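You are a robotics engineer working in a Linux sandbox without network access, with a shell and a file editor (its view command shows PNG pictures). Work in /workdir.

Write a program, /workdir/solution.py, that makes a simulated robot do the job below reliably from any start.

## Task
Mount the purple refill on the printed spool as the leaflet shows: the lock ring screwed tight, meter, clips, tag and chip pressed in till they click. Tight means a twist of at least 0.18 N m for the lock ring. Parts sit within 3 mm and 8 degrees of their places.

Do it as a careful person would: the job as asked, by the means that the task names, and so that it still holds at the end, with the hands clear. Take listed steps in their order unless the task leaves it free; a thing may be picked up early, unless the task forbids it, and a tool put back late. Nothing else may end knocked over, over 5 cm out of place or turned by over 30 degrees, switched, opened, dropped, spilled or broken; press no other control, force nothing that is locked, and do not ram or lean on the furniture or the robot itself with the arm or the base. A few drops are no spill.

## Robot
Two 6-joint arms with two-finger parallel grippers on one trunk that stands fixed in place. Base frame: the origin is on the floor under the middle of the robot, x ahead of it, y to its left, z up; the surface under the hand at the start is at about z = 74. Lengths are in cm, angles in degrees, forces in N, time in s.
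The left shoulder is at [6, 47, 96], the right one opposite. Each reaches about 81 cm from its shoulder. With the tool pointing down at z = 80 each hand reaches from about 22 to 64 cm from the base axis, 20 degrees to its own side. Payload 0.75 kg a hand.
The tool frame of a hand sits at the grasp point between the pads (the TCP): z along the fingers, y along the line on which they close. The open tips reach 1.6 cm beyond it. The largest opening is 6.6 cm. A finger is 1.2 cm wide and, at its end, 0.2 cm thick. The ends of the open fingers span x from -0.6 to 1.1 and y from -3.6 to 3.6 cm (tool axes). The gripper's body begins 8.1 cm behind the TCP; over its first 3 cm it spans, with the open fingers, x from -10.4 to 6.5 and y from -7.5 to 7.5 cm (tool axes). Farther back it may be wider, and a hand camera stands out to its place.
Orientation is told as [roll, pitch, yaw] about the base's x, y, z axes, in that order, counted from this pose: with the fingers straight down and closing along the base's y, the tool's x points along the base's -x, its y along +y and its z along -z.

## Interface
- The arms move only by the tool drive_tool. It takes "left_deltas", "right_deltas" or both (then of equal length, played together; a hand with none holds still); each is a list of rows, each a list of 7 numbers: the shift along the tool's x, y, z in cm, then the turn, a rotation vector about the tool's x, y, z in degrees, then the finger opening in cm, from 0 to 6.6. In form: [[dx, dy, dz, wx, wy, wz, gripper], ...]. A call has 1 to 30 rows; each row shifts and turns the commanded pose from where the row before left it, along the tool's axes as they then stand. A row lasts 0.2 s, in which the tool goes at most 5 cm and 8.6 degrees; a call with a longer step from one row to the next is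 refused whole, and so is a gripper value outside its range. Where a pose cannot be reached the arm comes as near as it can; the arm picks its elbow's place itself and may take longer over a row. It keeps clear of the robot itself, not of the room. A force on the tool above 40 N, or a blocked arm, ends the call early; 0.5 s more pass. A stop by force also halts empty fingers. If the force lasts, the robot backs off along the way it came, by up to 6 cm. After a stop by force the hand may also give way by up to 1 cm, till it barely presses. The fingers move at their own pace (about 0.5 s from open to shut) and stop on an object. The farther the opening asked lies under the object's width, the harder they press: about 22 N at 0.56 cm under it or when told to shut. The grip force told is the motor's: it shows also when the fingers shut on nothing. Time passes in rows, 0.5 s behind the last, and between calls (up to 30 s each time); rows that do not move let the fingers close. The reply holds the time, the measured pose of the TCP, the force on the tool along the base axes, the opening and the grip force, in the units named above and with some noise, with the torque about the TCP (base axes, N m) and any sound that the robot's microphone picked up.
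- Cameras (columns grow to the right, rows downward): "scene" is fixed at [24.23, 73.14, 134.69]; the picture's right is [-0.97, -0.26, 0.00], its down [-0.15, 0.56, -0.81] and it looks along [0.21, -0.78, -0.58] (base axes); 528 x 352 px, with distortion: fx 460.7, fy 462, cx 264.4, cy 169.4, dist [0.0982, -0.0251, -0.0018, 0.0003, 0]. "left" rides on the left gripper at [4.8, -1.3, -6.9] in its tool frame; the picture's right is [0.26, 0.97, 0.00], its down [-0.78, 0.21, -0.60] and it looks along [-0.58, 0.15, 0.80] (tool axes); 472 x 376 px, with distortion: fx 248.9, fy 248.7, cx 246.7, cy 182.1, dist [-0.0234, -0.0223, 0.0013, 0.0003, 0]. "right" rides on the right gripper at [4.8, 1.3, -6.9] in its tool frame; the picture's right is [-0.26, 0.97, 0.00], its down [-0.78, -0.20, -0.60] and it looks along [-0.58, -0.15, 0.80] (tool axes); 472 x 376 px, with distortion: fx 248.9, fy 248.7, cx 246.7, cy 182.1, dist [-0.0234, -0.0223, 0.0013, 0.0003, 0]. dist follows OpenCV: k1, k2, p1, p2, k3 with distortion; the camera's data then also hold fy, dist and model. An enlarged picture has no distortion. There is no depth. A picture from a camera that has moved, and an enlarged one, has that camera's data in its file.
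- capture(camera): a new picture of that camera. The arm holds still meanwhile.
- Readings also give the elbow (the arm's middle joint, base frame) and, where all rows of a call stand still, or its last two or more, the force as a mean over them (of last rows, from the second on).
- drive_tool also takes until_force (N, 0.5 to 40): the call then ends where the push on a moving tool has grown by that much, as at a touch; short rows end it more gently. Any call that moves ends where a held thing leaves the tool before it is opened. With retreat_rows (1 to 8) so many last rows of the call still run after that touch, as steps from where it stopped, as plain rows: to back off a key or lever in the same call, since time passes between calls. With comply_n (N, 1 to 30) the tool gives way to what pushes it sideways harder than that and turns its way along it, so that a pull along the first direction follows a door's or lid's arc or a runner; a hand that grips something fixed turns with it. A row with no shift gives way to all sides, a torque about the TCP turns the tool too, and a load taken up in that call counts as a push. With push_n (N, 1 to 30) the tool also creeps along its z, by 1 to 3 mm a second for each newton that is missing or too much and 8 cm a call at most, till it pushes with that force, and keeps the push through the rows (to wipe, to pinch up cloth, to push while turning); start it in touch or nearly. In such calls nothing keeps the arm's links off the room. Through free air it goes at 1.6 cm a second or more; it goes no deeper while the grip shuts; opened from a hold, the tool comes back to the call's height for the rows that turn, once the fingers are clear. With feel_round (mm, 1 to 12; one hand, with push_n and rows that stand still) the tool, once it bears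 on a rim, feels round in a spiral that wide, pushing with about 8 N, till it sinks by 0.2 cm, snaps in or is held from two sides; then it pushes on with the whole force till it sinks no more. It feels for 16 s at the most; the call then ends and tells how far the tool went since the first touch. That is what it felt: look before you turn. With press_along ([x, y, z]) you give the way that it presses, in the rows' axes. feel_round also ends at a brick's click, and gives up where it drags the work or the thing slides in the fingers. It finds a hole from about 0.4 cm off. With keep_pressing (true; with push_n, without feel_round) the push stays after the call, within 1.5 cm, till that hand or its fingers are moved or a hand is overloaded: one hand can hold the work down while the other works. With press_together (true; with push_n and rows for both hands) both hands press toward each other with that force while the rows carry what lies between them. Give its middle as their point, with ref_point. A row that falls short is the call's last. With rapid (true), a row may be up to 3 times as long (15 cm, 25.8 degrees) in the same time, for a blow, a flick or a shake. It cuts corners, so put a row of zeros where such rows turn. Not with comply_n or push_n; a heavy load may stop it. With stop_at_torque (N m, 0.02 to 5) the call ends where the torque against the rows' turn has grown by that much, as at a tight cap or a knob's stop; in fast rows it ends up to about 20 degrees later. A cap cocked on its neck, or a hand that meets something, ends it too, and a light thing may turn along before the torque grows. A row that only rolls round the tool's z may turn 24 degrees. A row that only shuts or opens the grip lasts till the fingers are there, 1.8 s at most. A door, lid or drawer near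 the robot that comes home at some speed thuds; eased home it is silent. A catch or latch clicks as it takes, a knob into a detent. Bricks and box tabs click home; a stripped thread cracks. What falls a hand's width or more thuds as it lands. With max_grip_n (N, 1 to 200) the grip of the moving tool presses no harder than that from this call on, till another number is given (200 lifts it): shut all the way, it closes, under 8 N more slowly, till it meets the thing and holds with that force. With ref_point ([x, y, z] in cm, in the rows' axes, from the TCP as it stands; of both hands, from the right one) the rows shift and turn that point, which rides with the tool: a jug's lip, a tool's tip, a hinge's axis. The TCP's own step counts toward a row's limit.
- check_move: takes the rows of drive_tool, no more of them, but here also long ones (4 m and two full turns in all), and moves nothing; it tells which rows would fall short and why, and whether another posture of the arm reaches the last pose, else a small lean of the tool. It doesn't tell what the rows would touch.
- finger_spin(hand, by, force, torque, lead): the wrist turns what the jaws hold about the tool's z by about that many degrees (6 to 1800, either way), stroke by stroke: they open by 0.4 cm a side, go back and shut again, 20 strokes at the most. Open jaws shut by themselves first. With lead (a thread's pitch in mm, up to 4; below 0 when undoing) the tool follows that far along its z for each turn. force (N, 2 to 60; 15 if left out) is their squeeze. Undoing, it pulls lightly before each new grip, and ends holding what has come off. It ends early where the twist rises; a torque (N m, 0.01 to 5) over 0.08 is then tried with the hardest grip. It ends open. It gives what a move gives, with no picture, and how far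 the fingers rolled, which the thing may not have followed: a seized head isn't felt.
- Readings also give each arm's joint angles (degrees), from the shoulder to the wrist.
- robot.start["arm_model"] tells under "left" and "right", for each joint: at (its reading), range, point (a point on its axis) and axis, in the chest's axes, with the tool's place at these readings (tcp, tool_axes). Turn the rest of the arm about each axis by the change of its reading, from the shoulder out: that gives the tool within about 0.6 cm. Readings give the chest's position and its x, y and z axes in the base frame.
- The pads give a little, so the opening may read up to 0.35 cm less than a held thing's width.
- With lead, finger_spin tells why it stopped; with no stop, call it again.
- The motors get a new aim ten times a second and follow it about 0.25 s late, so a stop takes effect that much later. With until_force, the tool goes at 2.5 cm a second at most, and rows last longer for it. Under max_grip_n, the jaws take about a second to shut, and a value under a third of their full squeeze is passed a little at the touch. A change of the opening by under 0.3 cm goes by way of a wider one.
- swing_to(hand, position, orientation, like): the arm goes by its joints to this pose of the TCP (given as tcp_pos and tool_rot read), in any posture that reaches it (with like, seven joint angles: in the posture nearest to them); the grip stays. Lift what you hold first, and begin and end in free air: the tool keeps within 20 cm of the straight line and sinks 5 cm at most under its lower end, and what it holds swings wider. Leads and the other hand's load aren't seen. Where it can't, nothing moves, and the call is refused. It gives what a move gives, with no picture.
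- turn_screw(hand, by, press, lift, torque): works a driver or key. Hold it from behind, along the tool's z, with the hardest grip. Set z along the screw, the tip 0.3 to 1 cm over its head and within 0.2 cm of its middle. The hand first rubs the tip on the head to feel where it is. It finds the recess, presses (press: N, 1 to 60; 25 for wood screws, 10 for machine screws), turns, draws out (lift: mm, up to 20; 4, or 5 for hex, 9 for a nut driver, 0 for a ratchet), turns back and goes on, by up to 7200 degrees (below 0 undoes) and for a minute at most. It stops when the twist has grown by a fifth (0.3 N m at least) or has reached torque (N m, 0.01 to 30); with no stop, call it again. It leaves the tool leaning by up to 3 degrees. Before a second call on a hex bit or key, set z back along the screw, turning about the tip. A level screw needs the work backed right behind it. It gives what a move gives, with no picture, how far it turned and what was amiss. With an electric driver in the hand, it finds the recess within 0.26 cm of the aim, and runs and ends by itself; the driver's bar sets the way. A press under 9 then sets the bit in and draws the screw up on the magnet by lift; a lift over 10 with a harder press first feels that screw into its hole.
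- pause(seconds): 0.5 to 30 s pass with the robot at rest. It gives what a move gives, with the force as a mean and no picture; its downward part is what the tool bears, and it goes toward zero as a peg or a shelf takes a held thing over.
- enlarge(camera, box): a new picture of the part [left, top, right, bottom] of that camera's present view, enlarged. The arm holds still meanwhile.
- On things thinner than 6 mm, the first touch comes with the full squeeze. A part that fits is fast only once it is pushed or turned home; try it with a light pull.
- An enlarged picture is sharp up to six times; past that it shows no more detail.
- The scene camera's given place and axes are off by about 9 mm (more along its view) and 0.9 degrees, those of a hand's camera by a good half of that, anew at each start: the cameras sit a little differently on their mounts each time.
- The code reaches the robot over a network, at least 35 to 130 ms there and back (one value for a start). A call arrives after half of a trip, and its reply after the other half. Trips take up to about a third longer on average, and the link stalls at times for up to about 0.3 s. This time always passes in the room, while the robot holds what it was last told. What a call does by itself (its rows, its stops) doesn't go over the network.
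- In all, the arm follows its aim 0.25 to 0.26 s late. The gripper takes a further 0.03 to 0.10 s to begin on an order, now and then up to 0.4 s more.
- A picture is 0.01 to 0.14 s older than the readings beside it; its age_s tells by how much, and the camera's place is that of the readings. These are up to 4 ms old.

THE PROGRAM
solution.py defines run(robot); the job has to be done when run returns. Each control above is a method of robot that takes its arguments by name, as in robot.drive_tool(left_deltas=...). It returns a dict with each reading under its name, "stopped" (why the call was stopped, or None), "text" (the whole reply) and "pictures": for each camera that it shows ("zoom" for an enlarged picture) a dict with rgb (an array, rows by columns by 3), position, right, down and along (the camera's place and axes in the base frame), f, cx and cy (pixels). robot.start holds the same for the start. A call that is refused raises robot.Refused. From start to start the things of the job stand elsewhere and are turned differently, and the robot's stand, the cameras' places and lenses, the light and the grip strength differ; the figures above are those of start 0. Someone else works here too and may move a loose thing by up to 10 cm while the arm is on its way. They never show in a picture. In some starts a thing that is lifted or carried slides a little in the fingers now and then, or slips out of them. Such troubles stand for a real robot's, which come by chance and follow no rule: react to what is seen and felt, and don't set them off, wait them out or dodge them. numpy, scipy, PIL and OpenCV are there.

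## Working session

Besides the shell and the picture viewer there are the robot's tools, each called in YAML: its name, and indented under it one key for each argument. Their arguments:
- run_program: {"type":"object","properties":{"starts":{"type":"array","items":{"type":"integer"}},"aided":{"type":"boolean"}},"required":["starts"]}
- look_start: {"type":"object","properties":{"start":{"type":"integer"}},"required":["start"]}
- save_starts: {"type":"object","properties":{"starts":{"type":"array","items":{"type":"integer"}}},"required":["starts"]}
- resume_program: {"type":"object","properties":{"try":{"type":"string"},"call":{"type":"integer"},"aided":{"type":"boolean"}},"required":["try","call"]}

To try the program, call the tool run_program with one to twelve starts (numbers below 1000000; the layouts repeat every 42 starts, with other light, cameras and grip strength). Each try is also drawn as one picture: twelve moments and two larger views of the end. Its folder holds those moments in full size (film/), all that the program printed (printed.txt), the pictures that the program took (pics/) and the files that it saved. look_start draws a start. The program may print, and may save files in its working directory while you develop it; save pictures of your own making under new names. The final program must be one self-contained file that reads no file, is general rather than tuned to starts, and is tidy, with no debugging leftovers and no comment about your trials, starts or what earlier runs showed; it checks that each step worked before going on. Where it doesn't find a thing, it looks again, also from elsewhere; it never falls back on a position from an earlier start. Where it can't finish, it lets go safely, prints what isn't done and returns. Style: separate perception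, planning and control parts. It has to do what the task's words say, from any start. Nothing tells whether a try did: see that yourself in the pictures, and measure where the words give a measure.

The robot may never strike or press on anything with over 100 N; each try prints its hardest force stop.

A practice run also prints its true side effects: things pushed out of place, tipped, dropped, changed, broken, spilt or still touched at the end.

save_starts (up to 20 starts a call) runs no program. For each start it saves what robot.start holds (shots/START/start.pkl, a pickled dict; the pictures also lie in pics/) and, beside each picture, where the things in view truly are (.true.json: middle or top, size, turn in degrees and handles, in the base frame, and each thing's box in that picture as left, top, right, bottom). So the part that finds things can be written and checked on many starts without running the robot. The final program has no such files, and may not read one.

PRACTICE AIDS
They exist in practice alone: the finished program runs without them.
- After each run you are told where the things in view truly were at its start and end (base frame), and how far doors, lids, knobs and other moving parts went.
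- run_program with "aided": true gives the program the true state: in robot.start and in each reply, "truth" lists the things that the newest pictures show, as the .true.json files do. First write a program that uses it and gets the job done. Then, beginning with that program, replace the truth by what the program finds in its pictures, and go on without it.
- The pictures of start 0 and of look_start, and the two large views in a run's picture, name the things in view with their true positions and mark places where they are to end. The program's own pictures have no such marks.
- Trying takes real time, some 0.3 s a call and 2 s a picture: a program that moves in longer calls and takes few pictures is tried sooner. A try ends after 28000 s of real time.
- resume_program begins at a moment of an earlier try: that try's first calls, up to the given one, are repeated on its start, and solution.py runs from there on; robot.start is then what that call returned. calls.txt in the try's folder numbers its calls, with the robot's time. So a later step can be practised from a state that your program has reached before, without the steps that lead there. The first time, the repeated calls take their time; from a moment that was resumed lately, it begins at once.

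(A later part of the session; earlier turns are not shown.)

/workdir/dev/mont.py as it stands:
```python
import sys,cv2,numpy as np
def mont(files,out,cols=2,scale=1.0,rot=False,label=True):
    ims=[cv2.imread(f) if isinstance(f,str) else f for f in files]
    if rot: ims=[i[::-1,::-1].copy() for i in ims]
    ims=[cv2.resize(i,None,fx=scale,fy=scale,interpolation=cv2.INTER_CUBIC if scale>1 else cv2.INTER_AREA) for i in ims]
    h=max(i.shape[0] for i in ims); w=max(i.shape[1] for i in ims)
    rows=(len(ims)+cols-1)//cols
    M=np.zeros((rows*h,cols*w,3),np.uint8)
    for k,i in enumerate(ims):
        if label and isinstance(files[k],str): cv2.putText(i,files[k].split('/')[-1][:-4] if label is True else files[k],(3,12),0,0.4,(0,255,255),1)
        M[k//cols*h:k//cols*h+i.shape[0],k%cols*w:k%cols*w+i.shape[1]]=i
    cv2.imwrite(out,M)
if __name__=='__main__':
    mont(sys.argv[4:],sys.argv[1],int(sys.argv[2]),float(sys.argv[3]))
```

```bash
cd /workdir; ls -la . dev runs; cat dev/explib.py
```

```text
.:
total 40
drwxr-xr-x  7 agent agent 4096 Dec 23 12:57 .
drwxr-xr-x 22 root  root  4096 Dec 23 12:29 ..
drwxr-xr-x  2 agent agent 4096 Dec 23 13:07 dev
drwxr-xr-x  2 agent agent 4096 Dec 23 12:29 pics
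drwxr-xr-x 12 agent agent 4096 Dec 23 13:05 runs
drwxr-xr-x 22 agent agent 4096 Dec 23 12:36 shots
-rw-r--r--  1 agent agent 6116 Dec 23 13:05 solution.py
drwxr-xr-x  3 agent agent 4096 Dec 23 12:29 start0

dev:
total 100
drwxr-xr-x 2 agent agent 4096 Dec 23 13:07 .
drwxr-xr-x 7 agent agent 4096 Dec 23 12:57 ..
-rw-r--r-- 1 agent agent  858 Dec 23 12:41 e1.py
-rw-r--r-- 1 agent agent 1393 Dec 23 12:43 e2.py
-rw-r--r-- 1 agent agent 1934 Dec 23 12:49 e3.py
-rw-r--r-- 1 agent agent  937 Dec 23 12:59 e4.py
-rw-r--r-- 1 agent agent 1978 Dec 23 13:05 e5.py
-rw-r--r-- 1 agent agent 4138 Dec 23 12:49 explib.py
-rw-r--r-- 1 agent agent  644 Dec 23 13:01 f1.py
-rw-r--r-- 1 agent agent  718 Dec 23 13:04 f2.py
-rw-r--r-- 1 agent agent  684 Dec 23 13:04 f3.py
-rw-r--r-- 1 agent agent  501 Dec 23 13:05 f4.py
-rw-r--r-- 1 agent agent  786 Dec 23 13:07 f5.py
-rw-r--r-- 1 agent agent 1506 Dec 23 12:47 m1.py
-rw-r--r-- 1 agent agent 2215 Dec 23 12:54 m2.py
-rw-r--r-- 1 agent agent 1691 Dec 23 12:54 m3.py
-rw-r--r-- 1 agent agent 1267 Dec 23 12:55 m4.py
-rw-r--r-- 1 agent agent 1778 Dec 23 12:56 m5.py
-rw-r--r-- 1 agent agent  740 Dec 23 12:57 m6.py
-rw-r--r-- 1 agent agent  863 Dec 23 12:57 m7.py
-rwxr-xr-x 1 agent agent   55 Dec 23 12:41 mk.sh
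-rw-r--r-- 1 agent agent  840 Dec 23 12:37 mont.py
-rw-r--r-- 1 agent agent 8017 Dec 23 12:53 vis0.py

runs:
total 48
drwxr-xr-x 12 agent agent 4096 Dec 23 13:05 .
drwxr-xr-x  7 agent agent 4096 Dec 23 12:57 ..
drwxr-xr-x  4 agent agent 4096 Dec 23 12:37 002_start0
drwxr-xr-x  4 agent agent 4096 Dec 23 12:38 003_start3
drwxr-xr-x  4 agent agent 4096 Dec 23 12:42 004_start2
drwxr-xr-x  4 agent agent 4096 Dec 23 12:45 005_start2
drwxr-xr-x  4 agent agent 4096 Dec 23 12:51 006_start2
drwxr-xr-x  4 agent agent 4096 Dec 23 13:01 007_start10
drwxr-xr-x  4 agent agent 4096 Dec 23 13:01 007_start2
drwxr-xr-x  4 agent agent 4096 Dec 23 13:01 007_start7
drwxr-xr-x  4 agent agent 4096 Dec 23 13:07 008_start3
drwxr-xr-x  4 agent agent 4096 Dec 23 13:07 008_start7
import pickle, time
import numpy as np, cv2
from scipy.spatial.transform import Rotation as Rot
np.set_printoptions(precision=2, suppress=True, linewidth=160)
R0=np.diag([-1.,1,-1])
def rpy(r,p,y): return Rot.from_euler('xyz',[r,p,y],degrees=True).as_matrix()@R0
def pose(R,p):
    T=np.eye(4);T[:3,:3]=R;T[:3,3]=p;return T
class Rec:
    def __init__(s,robot):
        s.r=robot; s.log=[('start',{},robot.start)]; s.last=dict(robot.start)
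        s.cmd={h:s.read(h) for h in('left','right')}; s.grip={'left':6.6,'right':6.6}
    def read(s,h): return pose(rpy(*s.last[h+'_tool_rot']),s.last[h+'_tcp_pos'])
    def call(s,name,**k):
        r=getattr(s.r,name)(**k); s.log.append((name,k,r)); s.last.update(r); return r
    def save(s): pickle.dump(s.log,open('log.pkl','wb'))
    def rows(s,h,T,step=3.,turn=6.,grip=None,A=None):
        A=s.cmd[h] if A is None else A
        if grip is not None: s.grip[h]=grip
        w=Rot.from_matrix(A[:3,:3].T@T[:3,:3]).as_rotvec(); d=T[:3,3]-A[:3,3]
        n=max(1,int(np.ceil(max(np.linalg.norm(d)/step,np.degrees(np.linalg.norm(w))/turn))))
        out=[]
        for i in range(n):
            R=A[:3,:3]@Rot.from_rotvec(w*i/n).as_matrix()
            out.append([*map(float,R.T@d/n),*map(float,np.degrees(w)/n),s.grip[h]])
        return out
    def go(s,h,T,step=3.,turn=6.,grip=None,**k):
        rows=s.rows(h,T,step,turn,grip)
        for i in range(0,len(rows),30):
            r=s.call('drive_tool',**{h+'_deltas':rows[i:i+30]},**k)
            if r['stopped']: print('STOP',r['stopped']);break
        s.cmd[h]=T.copy(); return r
    def err(s,h,T):
        M=s.read(h); return T[:3,3]-M[:3,3], np.degrees(Rot.from_matrix(T[:3,:3]@M[:3,:3].T).as_rotvec())
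    def settle(s,h,T,n=3,gain=1.,show=False):
        for i in range(n):
            d,w=s.err(h,T)
            if show: print('   err',d,w)
            C=s.cmd[h].copy(); C[:3,3]+=gain*d; C[:3,:3]=Rot.from_rotvec(np.radians(w)*gain).as_matrix()@C[:3,:3]
            s.go(h,C)
        if show: print('   err',*s.err(h,T))
    def truth(s,name):
        for _,_,r in s.log[::-1]:
            t=[t for t in r.get('truth',[]) if t['name']==name]
            if t: return t
def mount(h):
    s=1 if h=='left' else -1
    R=np.array([[0.26*s,0.97,0],[-0.78,0.205*s,-0.6],[-0.58,0.15*s,0.8]]).T
    u,_,v=np.linalg.svd(R); return pose(u@v,[4.8,-1.3*s,-6.9])
def view_pose(h,target,dist,R,px=(246,110)):
    M=mount(h); ray=np.array([(px[0]-246.7)/248.9,(px[1]-182.1)/248.7,1]); ray/=np.linalg.norm(ray)
    return pose(R,np.array(target)-R@(M[:3,:3]@ray*dist+M[:3,3]))
def pix(T,h,p):
    C=T@mount(h); q=C[:3,:3].T@(np.array(p)-C[:3,3]); return np.array([246.7+248.9*q[0]/q[2],182.1+248.7*q[1]/q[2]])
def zoom(s,h,c,z):
    w,hh=236/z,188/z; x=np.clip(c[0],w,472-w); y=np.clip(c[1],hh,376-hh)
    return s.call('enlarge',camera=h,box=[float(x-w),float(y-hh),float(x+w),float(y+hh)])
class Kin:
    def __init__(s,start,h):
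        m=start['arm_model'][h]; k=[0,1,3,4,5,6]
        C=np.array(start['chest axes']).T; o=np.array(start['chest position'])
        s.q0=np.radians(m['at'])[k]; s.lim=np.radians(m['range'])[k]
        s.pt=np.array(m['point'])[k]@C.T+o; s.ax=np.array(m['axis'])[k]@C.T; s.ax/=np.linalg.norm(s.ax,axis=1)[:,None]
        u,_,v=np.linalg.svd(C@np.array(m['tool_axes']).T); s.T0=pose(u@v,C@m['tcp']+o)
    def fk(s,q,full=False):
        T=np.eye(4); P=[];A=[]
        for a,p,d in zip(s.ax,s.pt,q-s.q0):
            P.append(T[:3,:3]@p+T[:3,3]);A.append(T[:3,:3]@a)
            R=cv2.Rodrigues(a*d)[0]; T=T@pose(R,p-R@p)
        T=T@s.T0
        if not full: return T
        P=np.array(P);A=np.array(A)
        return T,np.r_[np.cross(A,T[:3,3]-P).T,A.T],P,A
    def ik(s,T,q):
        q=np.array(q,float)
        for i in range(40):
            F,J,_,_=s.fk(q,True); e=np.r_[T[:3,3]-F[:3,3],20*cv2.Rodrigues(T[:3,:3]@F[:3,:3].T)[0].ravel()]; J[3:]*=20
            if np.abs(e).max()<1e-4: break
            d=np.linalg.solve(J.T@J+.05*np.eye(6),J.T@e); q=np.clip(q+d*min(1,.4/np.abs(d).max()),*s.lim.T)
        return q,np.abs(e).max()
def qs(st,h): return np.radians(st[h+'_joint angles'])[[0,1,3,4,5,6]]
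```

```bash
cd /workdir; cat dev/vis0.py; cat dev/m4.py; cat dev/m3.py
```

```text
import pickle,numpy as np,cv2
from scipy.spatial.transform import Rotation as Rot
from scipy.optimize import least_squares
from scipy.ndimage import map_coordinates
from explib import *
def pics(run):
    L=pickle.load(open(f'/workdir/runs/{run}/log.pkl','rb')); out=[]; last=dict(L[0][2])
    for n,k,r in L[1:]:
        last.update(r)
        if n in('enlarge','capture'):
            p=dict(list(r['pictures'].values())[0]); p['cam']=k['camera']; p['state']={a:b for a,b in last.items() if a not in('pictures',)}
            R=np.array([p['right'],p['down'],p['along']]).T; u,_,v=np.linalg.svd(R); p['T']=pose(u@v,p['position']); out.append(p)
    return L,out
def proj(p,X,P):
    q=P@X[:3,:3].T+X[:3,3]; return q[:,:2]/q[:,2:]*p['f']+[p['cx'],p['cy']]
def inv(T): return np.linalg.inv(T)
def tw(v): return pose(Rot.from_rotvec(v[3:]).as_matrix(),v[:3])
def at(x,y,z,yaw): return pose(Rot.from_euler('z',yaw,degrees=True).as_matrix(),[x,y,z])
def arc(r,z,a0=0,a1=360,n=90):
    a=np.radians(np.linspace(a0,a1,n,endpoint=False)+ (a1-a0)/n/2)
    return np.c_[r*np.cos(a),r*np.sin(a),z+0*a,-np.sin(a),np.cos(a),0*a]
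def seg(a,b,n=8):
    a,b=np.array(a,float),np.array(b,float); t=np.linspace(.12,.88,n)[:,None]
    return np.c_[a+t*(b-a),np.tile((b-a)/np.linalg.norm(b-a),(n,1))]
def search(p,X,M,rng,img=None):
    img=cv2.GaussianBlur(p['rgb'].astype(np.float32),(0,0),0.8) if img is None else img
    u=proj(p,X,M[:,:3]); t=proj(p,X,M[:,:3]+.01*M[:,3:6])-u; t/=np.linalg.norm(t,axis=1)[:,None]; n=np.c_[-t[:,1],t[:,0]]
    s=np.arange(-rng-1,rng+1.01,.5); pr=0
    for o in(-1.5,0,1.5):
        g=(u[:,None]+s[None,:,None]*n[:,None]+o*t[:,None]).astype(np.float32)
        pr=pr+cv2.remap(img,g[...,0],g[...,1],cv2.INTER_LINEAR,borderMode=cv2.BORDER_REPLICATE)/3
    if pr.ndim==2: pr=pr[...,None]
    G=np.linalg.norm(pr[:,2:]-pr[:,:-2],axis=2); s=s[1:-1]
    k=np.argmax((G*np.exp(-.5*(s/rng/1.0)**2))[:,1:-1],1)+1; i=np.arange(len(k))
    a,b,c=G[i,k-1],G[i,k],G[i,k+1]; d=s[k]+.25*np.clip((a-c)/(a-2*b+c-1e-9),-1,1)
    ok=(M[:,5]!=1e-9)&(b>=a)&(b>=c)&(b>4)&(u[:,0]>2)&(u[:,1]>2)&(u[:,0]<img.shape[1]-3)&(u[:,1]<img.shape[0]-3)
    return u+d[:,None]*n,n,ok
def rectify(p,X,z,half,res=60):
    g=np.arange(-half*res,half*res+1)/res; x,y=np.meshgrid(g,-g)
    u=proj(p,X,np.c_[x.ravel(),y.ravel(),z+0*x.ravel()]).reshape(*x.shape,2).astype(np.float32)
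    return cv2.remap(p['rgb'][...,::-1].copy(),u[...,0],u[...,1],cv2.INTER_CUBIC)
def grid(im,half,res):
    im=im.copy()
    for k in range(-int(half),int(half)+1):
        c=int(round((k+half)*res))
        for j in range(-int(half),int(half)+1):
            d=int(round((j+half)*res)); cv2.drawMarker(im,(c,d),(0,0,255),0,7)
        cv2.putText(im,str(k),(c,12),0,.4,(0,255,255)); cv2.putText(im,str(-k),(0,c),0,.4,(0,255,255))
    return im
def draw(p,X,M,sc=2,col=(0,0,255)):
    im=cv2.resize(p['rgb'][...,::-1].copy(),None,fx=sc,fy=sc,interpolation=cv2.INTER_CUBIC)
    for u in proj(p,X,M[M[:,5]!=1e-9,:3]): cv2.circle(im,(int(((u[0]+.5)*sc-.5)*16),int(((u[1]+.5)*sc-.5)*16)),12,col,-1,cv2.LINE_AA,4)
    return im
def facing(M,X,side=1):
    c=inv(X)[:3,3]; n=np.c_[M[:,4],-M[:,3]]*side
    return ((c[:2]-M[:,:2])*n).sum(1)>0
def sil(M,X,z0,side=1):
    M=M.copy(); M[facing(M,X,side),2]=z0; return M
def away(M,X,side=1):
    M=M.copy(); M[facing(M,X,side),5]=1e-9; return M
def multifit(ps,Xs,model,th,rngs=(8,5,3,2,2),prior=None,show=True):
    names=list(th); 
    for rng in rngs:
        obs=[]; X0=[X.copy() for X in Xs]
        for p,X in zip(ps,Xs): obs.append(search(p,X,model(th,X),rng))
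        def res(v):
            t=dict(zip(names,v[:len(names)])); out=[]
            for i,(p,X,(u,n,ok)) in enumerate(zip(ps,X0,obs)):
                w=v[len(names)+6*i:][:6]
                out.append((((proj(p,X@tw(w),model(t,X)[:,:3])-u)*n).sum(1))[ok]); out.append(w*[.01,.01,.01,1,1,1])
            out.append(.05*(v[:len(names)]-[th[k] for k in names]))
            return np.concatenate(out)
        s=least_squares(res,np.r_[[th[k] for k in names],np.zeros(6*len(ps))],loss='cauchy',f_scale=max(.3,rng/6),max_nfev=15)
        th=dict(zip(names,s.x)); Xs=[X@tw(s.x[len(names)+6*i:][:6]) for i,X in enumerate(X0)]
    if show: print('med',np.median(abs(s.fun)),{k:round(float(v),3) for k,v in th.items()})
    return Xs,th
def rot2(M,deg):
    R=Rot.from_euler('z',deg,degrees=True).as_matrix(); return np.c_[M[:,:3]@R.T,M[:,3:6]@R.T]
def shiftto(p,X,P0,uv):
    q=X[:3,:3]@P0+X[:3,3]; r=np.array([(uv[0]-p['cx'])/p['f'],(uv[1]-p['cy'])/p['f'],1]); X=X.copy(); X[:3,3]+=r*q[2]-q; return X
def search2(p,X,M,rng,chan):
    key='_'+chan.__name__
    if key not in p: p[key]=cv2.GaussianBlur(chan(p['rgb'].astype(np.float32)),(0,0),0.7)
    img=p[key]
    u=proj(p,X,M[:,:3]); t=proj(p,X,M[:,:3]+.01*M[:,3:6])-u; t/=np.linalg.norm(t,axis=1)[:,None]; n=np.c_[-t[:,1],t[:,0]]
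    s=np.arange(-rng-1,rng+1.01,.5); pr=0
    for o in(-1.5,0,1.5):
        g=(u[:,None]+s[None,:,None]*n[:,None]+o*t[:,None]).astype(np.float32)
        pr=pr+cv2.remap(img,g[...,0],g[...,1],cv2.INTER_LINEAR,borderMode=cv2.BORDER_REPLICATE)/3
    G=(pr[:,:-2]-pr[:,2:]); s=s[1:-1]
    k=np.argmax((G*np.exp(-.5*(s/rng/1.0)**2))[:,1:-1],1)+1; i=np.arange(len(k))
    a,b,c=G[i,k-1],G[i,k],G[i,k+1]; d=s[k]+.25*np.clip((a-c)/(a-2*b+c-1e-9),-1,1)
    ok=(M[:,5]!=1e-9)&(b>=a)&(b>=c)&(b>4)&(u[:,0]>2)&(u[:,1]>2)&(u[:,0]<img.shape[1]-3)&(u[:,1]<img.shape[0]-3)
    return u+d[:,None]*n,n,ok
def grey(a): return a.min(2)
def rev(M): M=M.copy(); M[:,3:5]*=-1; return M
def rect(x0,x1,y0,y1,z,n=6):
    c=[(x0,y0,z),(x1,y0,z),(x1,y1,z),(x0,y1,z)]; return np.concatenate([seg(c[i],c[(i+1)%4],n) for i in range(4)])
def gfit(groups,Xs,model,th,chan,rngs=(8,5,3,2,2),show=True,rotw=1):
    names=list(th)
    for rng in rngs:
        X0=[X.copy() for X in Xs]
        obs=[[search2(p,X,model(th,X),rng*max(1,p['f']/g[0]['f']*.7),chan) for p in g] for g,X in zip(groups,Xs)]
        def res(v):
            t=dict(zip(names,v[:len(names)])); out=[]
            for i,(g,X,ob) in enumerate(zip(groups,X0,obs)):
                w=v[len(names)+6*i:][:6]; M=model(t,X)[:,:3]
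                for p,(u,n,ok) in zip(g,ob): out.append((((proj(p,X@tw(w),M)-u)*n).sum(1))[ok])
                out.append(w*[.01,.01,.01,rotw,rotw,rotw])
            out.append(.05*(v[:len(names)]-[th[k] for k in names]))
            return np.concatenate(out)
        s=least_squares(res,np.r_[[th[k] for k in names],np.zeros(6*len(groups))],loss='cauchy',f_scale=max(.3,rng/6),max_nfev=8)
        th=dict(zip(names,s.x)); Xs=[X@tw(s.x[len(names)+6*i:][:6]) for i,X in enumerate(X0)]
    if show: print('med',round(np.median(abs(s.fun)),3),{k:round(float(v),3) for k,v in th.items()})
    return Xs,th
def camerr(p,X,W):
    C=W@inv(X); return C[:3,3]-p['T'][:3,3],np.degrees(Rot.from_matrix(C[:3,:3]@p['T'][:3,:3].T).as_rotvec())
def coarse(p,X,model,chan,yaws=(0,),scales=(1,),reach=40,cell=3):
    img=cv2.GaussianBlur(chan(p['rgb'].astype(np.float32)),(0,0),cell*.8)
    img=cv2.resize(img,None,fx=1/cell,fy=1/cell,interpolation=cv2.INTER_AREA)
    g=np.dstack([cv2.Sobel(img,cv2.CV_32F,1,0,ksize=1),cv2.Sobel(img,cv2.CV_32F,0,1,ksize=1)])
    g/=np.sqrt((g**2).sum(2,keepdims=True)+15**2)
    r=int(reach/cell); pad=2*r+1; g=np.pad(g,((pad,pad),(pad,pad),(0,0)))
    win=np.lib.stride_tricks.sliding_window_view(g,(2*r+1,2*r+1),(0,1)); out=[]
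    for y in yaws:
        for sc in scales:
            Y=X@at(0,0,0,y); Y[:3,3]*=sc; M=model(Y); M=M[M[:,5]!=1e-9]
            u=proj(p,Y,M[:,:3]); t=proj(p,Y,M[:,:3]+.01*M[:,3:6])-u; t/=np.linalg.norm(t,axis=1)[:,None]; n=np.c_[t[:,1],-t[:,0]].astype(np.float32)
            k=np.round((u+.5)/cell-.5).astype(int)+pad-r; ok=(k>=0).all(1)&(k[:,0]<win.shape[1])&(k[:,1]<win.shape[0])
            S=np.einsum('ncij,nc->ij',win[k[ok,1],k[ok,0]],n[ok])/len(n); i,j=np.unravel_index(S.argmax(),S.shape)
            out.append((S[i,j],shiftto(p,Y,np.zeros(3),proj(p,Y,np.zeros((1,3)))[0]+cell*np.array([j-r,i-r]))))
    out.sort(key=lambda o:-o[0]); return out
from vis0 import *
from m3 import hide
L,P=pics('005_start2'); L2,Q=pics('006_start2')
def plate(h=.35):
    M=[arc(6.9,h)]
    for a0,a1 in((-22,22),(38,72),(108,142),(158,202),(218,245),(295,322)):
        M+=[rev(arc(5.51,h,a0,a1,8)),arc(3.35,h,a0+5,a1-5,5)]
    for a in(30,150,210,330):
        M+=[rot2(seg([3.4,-.59,h],[5.3,-.59,h]),a),rot2(seg([5.3,.59,h],[3.4,.59,h]),a)]
    M+=[seg([-1.78,-3.2,h],[-1.78,-5.2,h]),seg([1.78,-5.2,h],[1.78,-3.2,h]),seg([1.09,3.2,h],[1.09,5.3,h]),seg([-1.09,5.3,h],[-1.09,3.2,h])]
    return np.concatenate(M)
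PL=plate()
hub=lambda X: np.r_[hide(PL,X,2.5,0,7.05),arc(2.15,7.02,20,340,30),rev(arc(1.97,7.02,20,340,30))]
fl=lambda X: np.r_[hide(PL,X,2.85,0,1.15),arc(2.84,1.08,15,345,50),rev(arc(2.32,1.08,15,345,50))]
WH=at(39,1.2,74,-90);WF=at(47.2,-16.8,74,4)
D=[]
for p,k in [(q,'f') for q in P[2:6]+[Q[0],Q[4]]+Q[12:30]]+[(q,'h') for q in [P[9],Q[8],Q[10]]+Q[30:42]]:
    W,m=(WF,fl) if k=='f' else (WH,hub)
    c=coarse(p,inv(p['T'])@W,m,grey,(-6,-3,0,3,6),(.94,.97,1,1.03),70)[0]
    X=gfit([[p]],[c[1]],lambda t,X:m(X),{},grey,rngs=(8,4,3,2),show=False)[0][0]
    D.append((k,p['state'],p['T'],X)); print(k,round(c[0],2),*camerr(p,X,W),p['state']['right_joint angles'])
pickle.dump((L[0][2],D),open('/tmp/m4.pkl','wb'))
from vis0 import *
from mont import mont
L,P=pics('005_start2'); L2,Q=pics('006_start2')
W=at(39,1.2,74,-90)
def hide(M,X,r,z0,z1):
    c=inv(X)[:3,3]; M=M.copy(); hid=np.zeros(len(M),bool)
    for z in np.linspace(z0,z1,12):
        t=(z-M[:,2])/(c[2]-M[:,2]); q=M[:,:2]+t[:,None]*(c[:2]-M[:,:2]); hid|=(t>1e-3)&(np.hypot(*q.T)<r)
    M[hid,5]=1e-9; return M
def base(X):
    h=.35; M=[arc(6.9,h)]
    for a0,a1 in((-22,22),(38,82),(98,142),(158,202),(218,245),(295,322)):
        M+=[rev(arc(5.51,h,a0,a1,8)),arc(3.35,h,a0+5,a1-5,5)]
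    for a in(30,90,150,210,330):
        M+=[rot2(seg([3.4,-.59,h],[5.3,-.59,h]),a),rot2(seg([5.3,.59,h],[3.4,.59,h]),a)]
    M+=[seg([-1.75,-3.2,h],[-1.75,-5.2,h]),seg([1.75,-5.2,h],[1.75,-3.2,h])]
    return hide(np.concatenate(M),X,2.5,0,7.1)
groups=[Q[8:10],Q[10:12],Q[44:46],[P[9]],[P[15]],[P[16]]]
Xs=[coarse(g[0],inv(g[0]['T'])@W,base,grey,(-6,-3,0,3,6),(.94,.97,1,1.03),60)[0][1] for g in groups]
Xs,_=gfit([g[:1] for g in groups],Xs,lambda t,X:base(X),{},grey,rngs=(8,4,3,2))
def model(t,X): return np.r_[base(X),arc(t['ro'],t['H'],20,340,48),rev(arc(t['ri'],t['H'],20,340,48))]
if __name__=='__main__':
  Xs,th=gfit(groups,Xs,model,dict(ro=2.15,ri=1.98,H=7.1),grey,rngs=(6,4,3,2))
  for g,X in zip(groups,Xs): print(*camerr(g[0],X,W))
  ex=np.r_[arc(2.5,4.7),arc(2.2,4.7),arc(2.5,.35)]
  mont([draw(groups[0][1],Xs[0],np.r_[model(th,Xs[0]),ex],1.5),draw(groups[2][1],Xs[2],np.r_[model(th,Xs[2]),ex],1.5),draw(groups[1][0],Xs[1],np.r_[model(th,Xs[1]),ex],1.5),
    grid(rectify(groups[0][1],Xs[0],th['H'],2.8,100),2.8,100),grid(rectify(groups[3][0],Xs[3],th['H'],2.8,100),2.8,100),grid(rectify(groups[5][0],Xs[5],.35,7,40),7,40)],'/tmp/a.png',3)
```

View /workdir/start0/pics/000_scene.png

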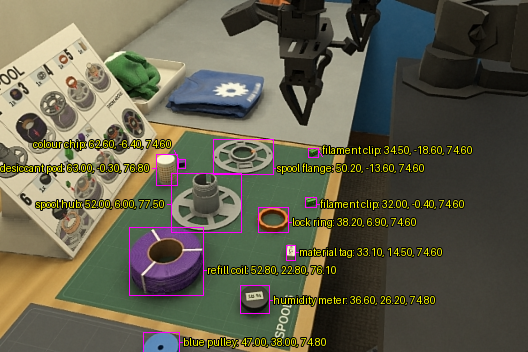

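```bash
cd /workdir; cat shots/0/pics/*scene.true.json | head -c 3000; ls shots/0/pics; cat dev/m5.py dev/m6.py dev/m7.py dev/e5.py; ls runs/005_start2/pics | head -60
```

```text
{"time_s": 0.0, "things": [{"name": "spool hub", "centre": [52.0, 6.0, 77.5], "size": [13.8, 13.8, 7.1], "yaw": -90.0, "tilt": 0, "foot_top_z": [74.0, 81.1], "box": [171, 173, 241, 232]}, {"name": "refill coil", "centre": [52.8, 22.8, 76.1], "size": [11.6, 11.6, 4.2], "yaw": 47.0, "tilt": 0, "foot_top_z": [74.0, 78.2], "box": [129, 227, 203, 295]}, {"name": "spool flange", "centre": [50.2, -13.6, 74.6], "size": [13.8, 13.8, 1.2], "yaw": -157.0, "tilt": 0, "foot_top_z": [74.0, 75.2], "box": [213, 139, 273, 174]}, {"name": "desiccant pod", "centre": [63.0, -0.3, 76.8], "size": [3.7, 3.7, 5.7], "yaw": 153.0, "tilt": 0, "foot_top_z": [74.0, 79.7], "box": [156, 154, 177, 185]}, {"name": "lock ring", "centre": [38.2, 6.9, 74.6], "size": [5.9, 5.9, 1.2], "yaw": -112.0, "tilt": 0, "foot_top_z": [74.0, 75.2], "box": [258, 207, 288, 232]}, {"name": "humidity meter", "centre": [36.6, 26.2, 74.8], "size": [4.5, 4.5, 1.7], "yaw": -157.0, "tilt": 0, "foot_top_z": [74.0, 75.7], "box": [240, 285, 269, 313]}, {"name": "filament clip", "centre": [32.0, -0.4, 74.6], "size": [1.2, 2.0, 1.3], "yaw": 127.0, "tilt": 0, "foot_top_z": [74.0, 75.3], "box": [305, 197, 316, 207]}, {"name": "filament clip", "centre": [34.5, -18.6, 74.6], "size": [1.2, 2.0, 1.3], "yaw": -35.0, "tilt": 0, "foot_top_z": [74.0, 75.3], "box": [308, 148, 318, 157]}, {"name": "material tag", "centre": [33.1, 14.5, 74.6], "size": [2.6, 1.4, 1.2], "yaw": -82.0, "tilt": 0, "foot_top_z": [74.0, 75.2], "box": [286, 245, 295, 260]}, {"name": "colour chip", "centre": [62.6, -6.4, 74.6], "size": [1.4, 1.4, 1.2], "yaw": -146.0, "tilt": 0, "foot_top_z": [74.0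, 75.2], "box": [178, 159, 185, 168]}, {"name": "blue pulley", "centre": [47.0, 38.0, 74.8], "size": [4.6, 4.6, 1.7], "yaw": 90.0, "tilt": 0, "foot_top_z": [74.0, 75.7], "box": [143, 332, 179, 354]}]}000_left.json
000_left.png
000_left.true.json
000_right.json
000_right.png
000_right.true.json
000_scene.json
000_scene.png
000_scene.true.json
from vis0 import *
S,D=pickle.load(open('/tmp/m4.pkl','rb'))
h='right';K=Kin(S,h)
WH=at(39,1.2,74,-90);WF=at(47.2,-16.8,74,4)
def rd(st): return pose(rpy(*st[h+'_tool_rot']),st[h+'_tcp_pos'])
E=[];Ms=[]
for k,st,C,X in D:
    F=K.fk(qs(st,h)); T=rd(st); E.append(np.r_[T[:3,3]-F[:3,3],np.degrees(Rot.from_matrix(T[:3,:3]@F[:3,:3].T).as_rotvec())]); M=inv(T)@C; Ms.append(np.r_[M[:3,3],np.degrees(Rot.from_matrix(M[:3,:3]).as_rotvec())])
print('fk vs read',np.mean(E,0),np.std(E,0)); print('mount',np.round(np.mean(Ms,0),3).tolist(),np.std(Ms,0))
def fit(use,show=True):
    def res(v,raw=False):
        out=[]
        for k,st,C,X in D:
            q=qs(st,h); T,J,P,A=K.fk(q,True)
            g=np.array([0,0,-1.])
            com=(T@[-1.5,0,-13,1])[:3]
            tq=np.array([A[j]@np.cross(com-P[j],g) for j in range(6)])/50
            dq=np.radians(v[:6]+v[6:12]*tq*use['sag'])
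            Dl=K.fk(q+dq)@inv(T)
            Ct=Dl@C@tw(np.r_[v[12:15],np.radians(v[15:18])])
            o=v[18:21] if k=='f' else v[21:24]
            W=(WF if k=='f' else WH).copy(); W[:2,3]+=o[:2]; W=W@at(0,0,0,o[2])
            W=tw(np.r_[0,0,v[24],np.radians(v[25:27]),0]*use['base'])@W
            O=Ct@X; out.append(np.r_[O[:3,3]-W[:3,3],np.degrees(Rot.from_matrix(O[:3,:3]@W[:3,:3].T).as_rotvec())])
        out=np.array(out)
        if raw: return out
        return np.r_[(out/[.03,.03,.03,.1,.1,.1]).ravel(),v[:6]/2,v[6:12]/2,v[12:15]/.4,v[15:18]/.4,v[18:24]/np.array([.03,.03,.3]*2),v[24:]/.5]
    s=least_squares(res,np.zeros(27)); v=s.x
    print(use,'off',v[:6],'sag',v[6:12],'mount',v[12:18],'obj',v[18:24],'base',v[24:]); r=res(v,True); print('  std',r.std(0).round(3).tolist()); return r
fit(dict(sag=0,base=0)); r=fit(dict(sag=1,base=0)); fit(dict(sag=1,base=1)); print(r)
from vis0 import *
from mont import mont
L,P=pics('005_start2')
ims=[]
for p in P[10:15]:
    g=cv2.GaussianBlur(p['rgb'].astype(np.float32).mean(2),(0,0),.7); G=cv2.resize(g,None,fx=4,fy=4,interpolation=cv2.INTER_CUBIC)
    m=(G<(g[20:60].mean()+28)/2).astype(np.uint8); m[4*250:]=0
    cs,_=cv2.findContours(m,cv2.RETR_EXTERNAL,cv2.CHAIN_APPROX_NONE)
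    print(p['state']['right_opening'],p['f'],p['cx'],p['cy'])
    for c in cs:
        if cv2.contourArea(c)>5000:
            a=(cv2.approxPolyDP(c,4,True)[:,0]+.5)/4-.5; print('  ',[tuple(x.round(1).tolist()) for x in a if x[1]<235])
    im=(np.clip(p['rgb'][...,::-1]/255.,0,1)**.45*255).astype(np.uint8); ims.append(im[90:376])
mont([ims[1],ims[2],ims[3],ims[4]],'/tmp/a.png',2,1.8)
from vis0 import *
p=dict(f=439.,cx=255.8,cy=210.7)
op=[6.6,4.48,3.0,1.4]
obs={('-','A'):[(102.9,183),(149.8,172),(184.6,163.9),(222.3,155)],('-','B'):[(123,218.4),(167.4,208.4),(200.4,202),(236.4,194.1)],
 ('+','A'):[(430.6,105.3),(373.3,118.1),(332.8,127.6),(291.3,137.8)],('+','B'):[(431.3,150.9),(377.1,162.6),(339.8,171.6),(301.1,179.9)]}
M=pose(Rot.from_rotvec(np.radians([-25.658,-33.429,100.884])).as_matrix(),[4.776,1.242,-6.931])
print(M)
def res(v):
    out=[]; Mx=M@tw(np.r_[-.13,-.59,1.01,np.radians([-.22,-.31,-.2])]); d=np.array([v[12],1,v[13]])
    for i,(k,u) in enumerate(obs.items()):
        s=1 if k[0]=='+' else -1
        out.append((proj(p,inv(Mx),np.array([v[3*i:3*i+3]+d*s*o/2 for o in op]))-u).ravel())
    return np.concatenate(out)
s=least_squares(res,np.r_[[.5,0,1.6]*4,0,0]); print(s.x[:12].reshape(4,3),np.degrees(s.x[12:]),s.fun)
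def run(robot):
    s=Rec(robot); H=('left','right'); rng=np.random.default_rng(int(abs(robot.start['left_tcp_pos'][0])*100))
    K={h:Kin(robot.start,h) for h in H}; data=[]
    Q={h:K[h].ik(s.read(h),qs(s.last,h))[0] for h in H}; lag={h:np.zeros(6) for h in H}
    VAR={'A':None,'C':[.15,.7,.4,.08,.08,.08],'D':[.12,.55,.3,0,0,0]}
    def step(goal,var,first):
        a={}; dc={}
        for h in H:
            d=np.radians(VAR[var] or VAR['C'])
            qc=K[h].ik(s.cmd[h],Q[h])[0]
            if var=='A':
                e,w=s.err(h,goal[h]); C=s.cmd[h].copy(); C[:3,3]+=e
                if first: C[:3,:3]=Rot.from_rotvec(np.radians(w)).as_matrix()@C[:3,:3]
            else:
                dq=K[h].ik(goal[h],Q[h])[0]-Q[h]
                wgt=np.clip(np.abs(dq)/np.radians([.04,.12,.15,.1,.1,.1]),0,1)
                C=K[h].fk(qc+dq+wgt*(np.sign(dq)*d-lag[h]))
            dc[h]=K[h].ik(C,qc)[0]-qc
            a[h+'_deltas']=s.rows(h,C,4,8); s.cmd[h]=C
        n=max(map(len,a.values()))
        for r in a.values(): r+=[[0,0,0,0,0,0,6.6]]*(n-len(r))
        s.call('drive_tool',**a)
        for h in H:
            d=np.radians(VAR[var] or VAR['C'])
            q=K[h].ik(s.read(h),Q[h])[0]; dq=q-Q[h]; Q[h]=q
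            lag[h]=np.clip(lag[h]+dc[h]-dq,-d,d); m=np.abs(dq)>np.radians(.15); lag[h][m]=(np.sign(dq)*d)[m]
        return {h:np.r_[s.err(h,goal[h])] for h in H}
    try:
        for i in range(12):
            var='ACD'[i%3]; G={}
            for h,sg in zip(H,(1,-1)):
                r=rng.uniform(40,56); an=np.radians(rng.uniform(20,38)); G[h]=pose(rpy(0,0,-sg*40+rng.uniform(-50,50)),[6+r*np.cos(an),sg*(47-r*np.sin(an)),0])
                G[h][0,3]=min(G[h][0,3],48)
            E=[]
            for k,z in enumerate([92,86.5,86.2,85.9,85.6,85.3,85.0,84.7]):
                for h in H: G[h][2,3]=z
                E.append(step(G,var,k<3))
            data.append((var,E))
        pickle.dump(data,open('d.pkl','wb'))
    finally: s.save()
000_left.json
000_left.png
000_right.json
000_right.png
000_scene.json
000_scene.png
002_right.json
002_right.png
003_zoom.json
003_zoom.png
004_zoom.json
004_zoom.png
007_zoom.json
007_zoom.png
009_zoom.json
009_zoom.png
012_zoom.json
012_zoom.png
016_zoom.json
016_zoom.png
021_zoom.json
021_zoom.png
026_zoom.json
026_zoom.png
028_zoom.json
028_zoom.png
032_zoom.json
032_zoom.png
034_zoom.json
034_zoom.png
036_zoom.json
036_zoom.png
038_zoom.json
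038_zoom.png
041_zoom.json
041_zoom.png
043_zoom.json
043_zoom.png
045_zoom.json
045_zoom.png
048_zoom.json
048_zoom.png
052_zoom.json
052_zoom.png
057_zoom.json
057_zoom.png
```

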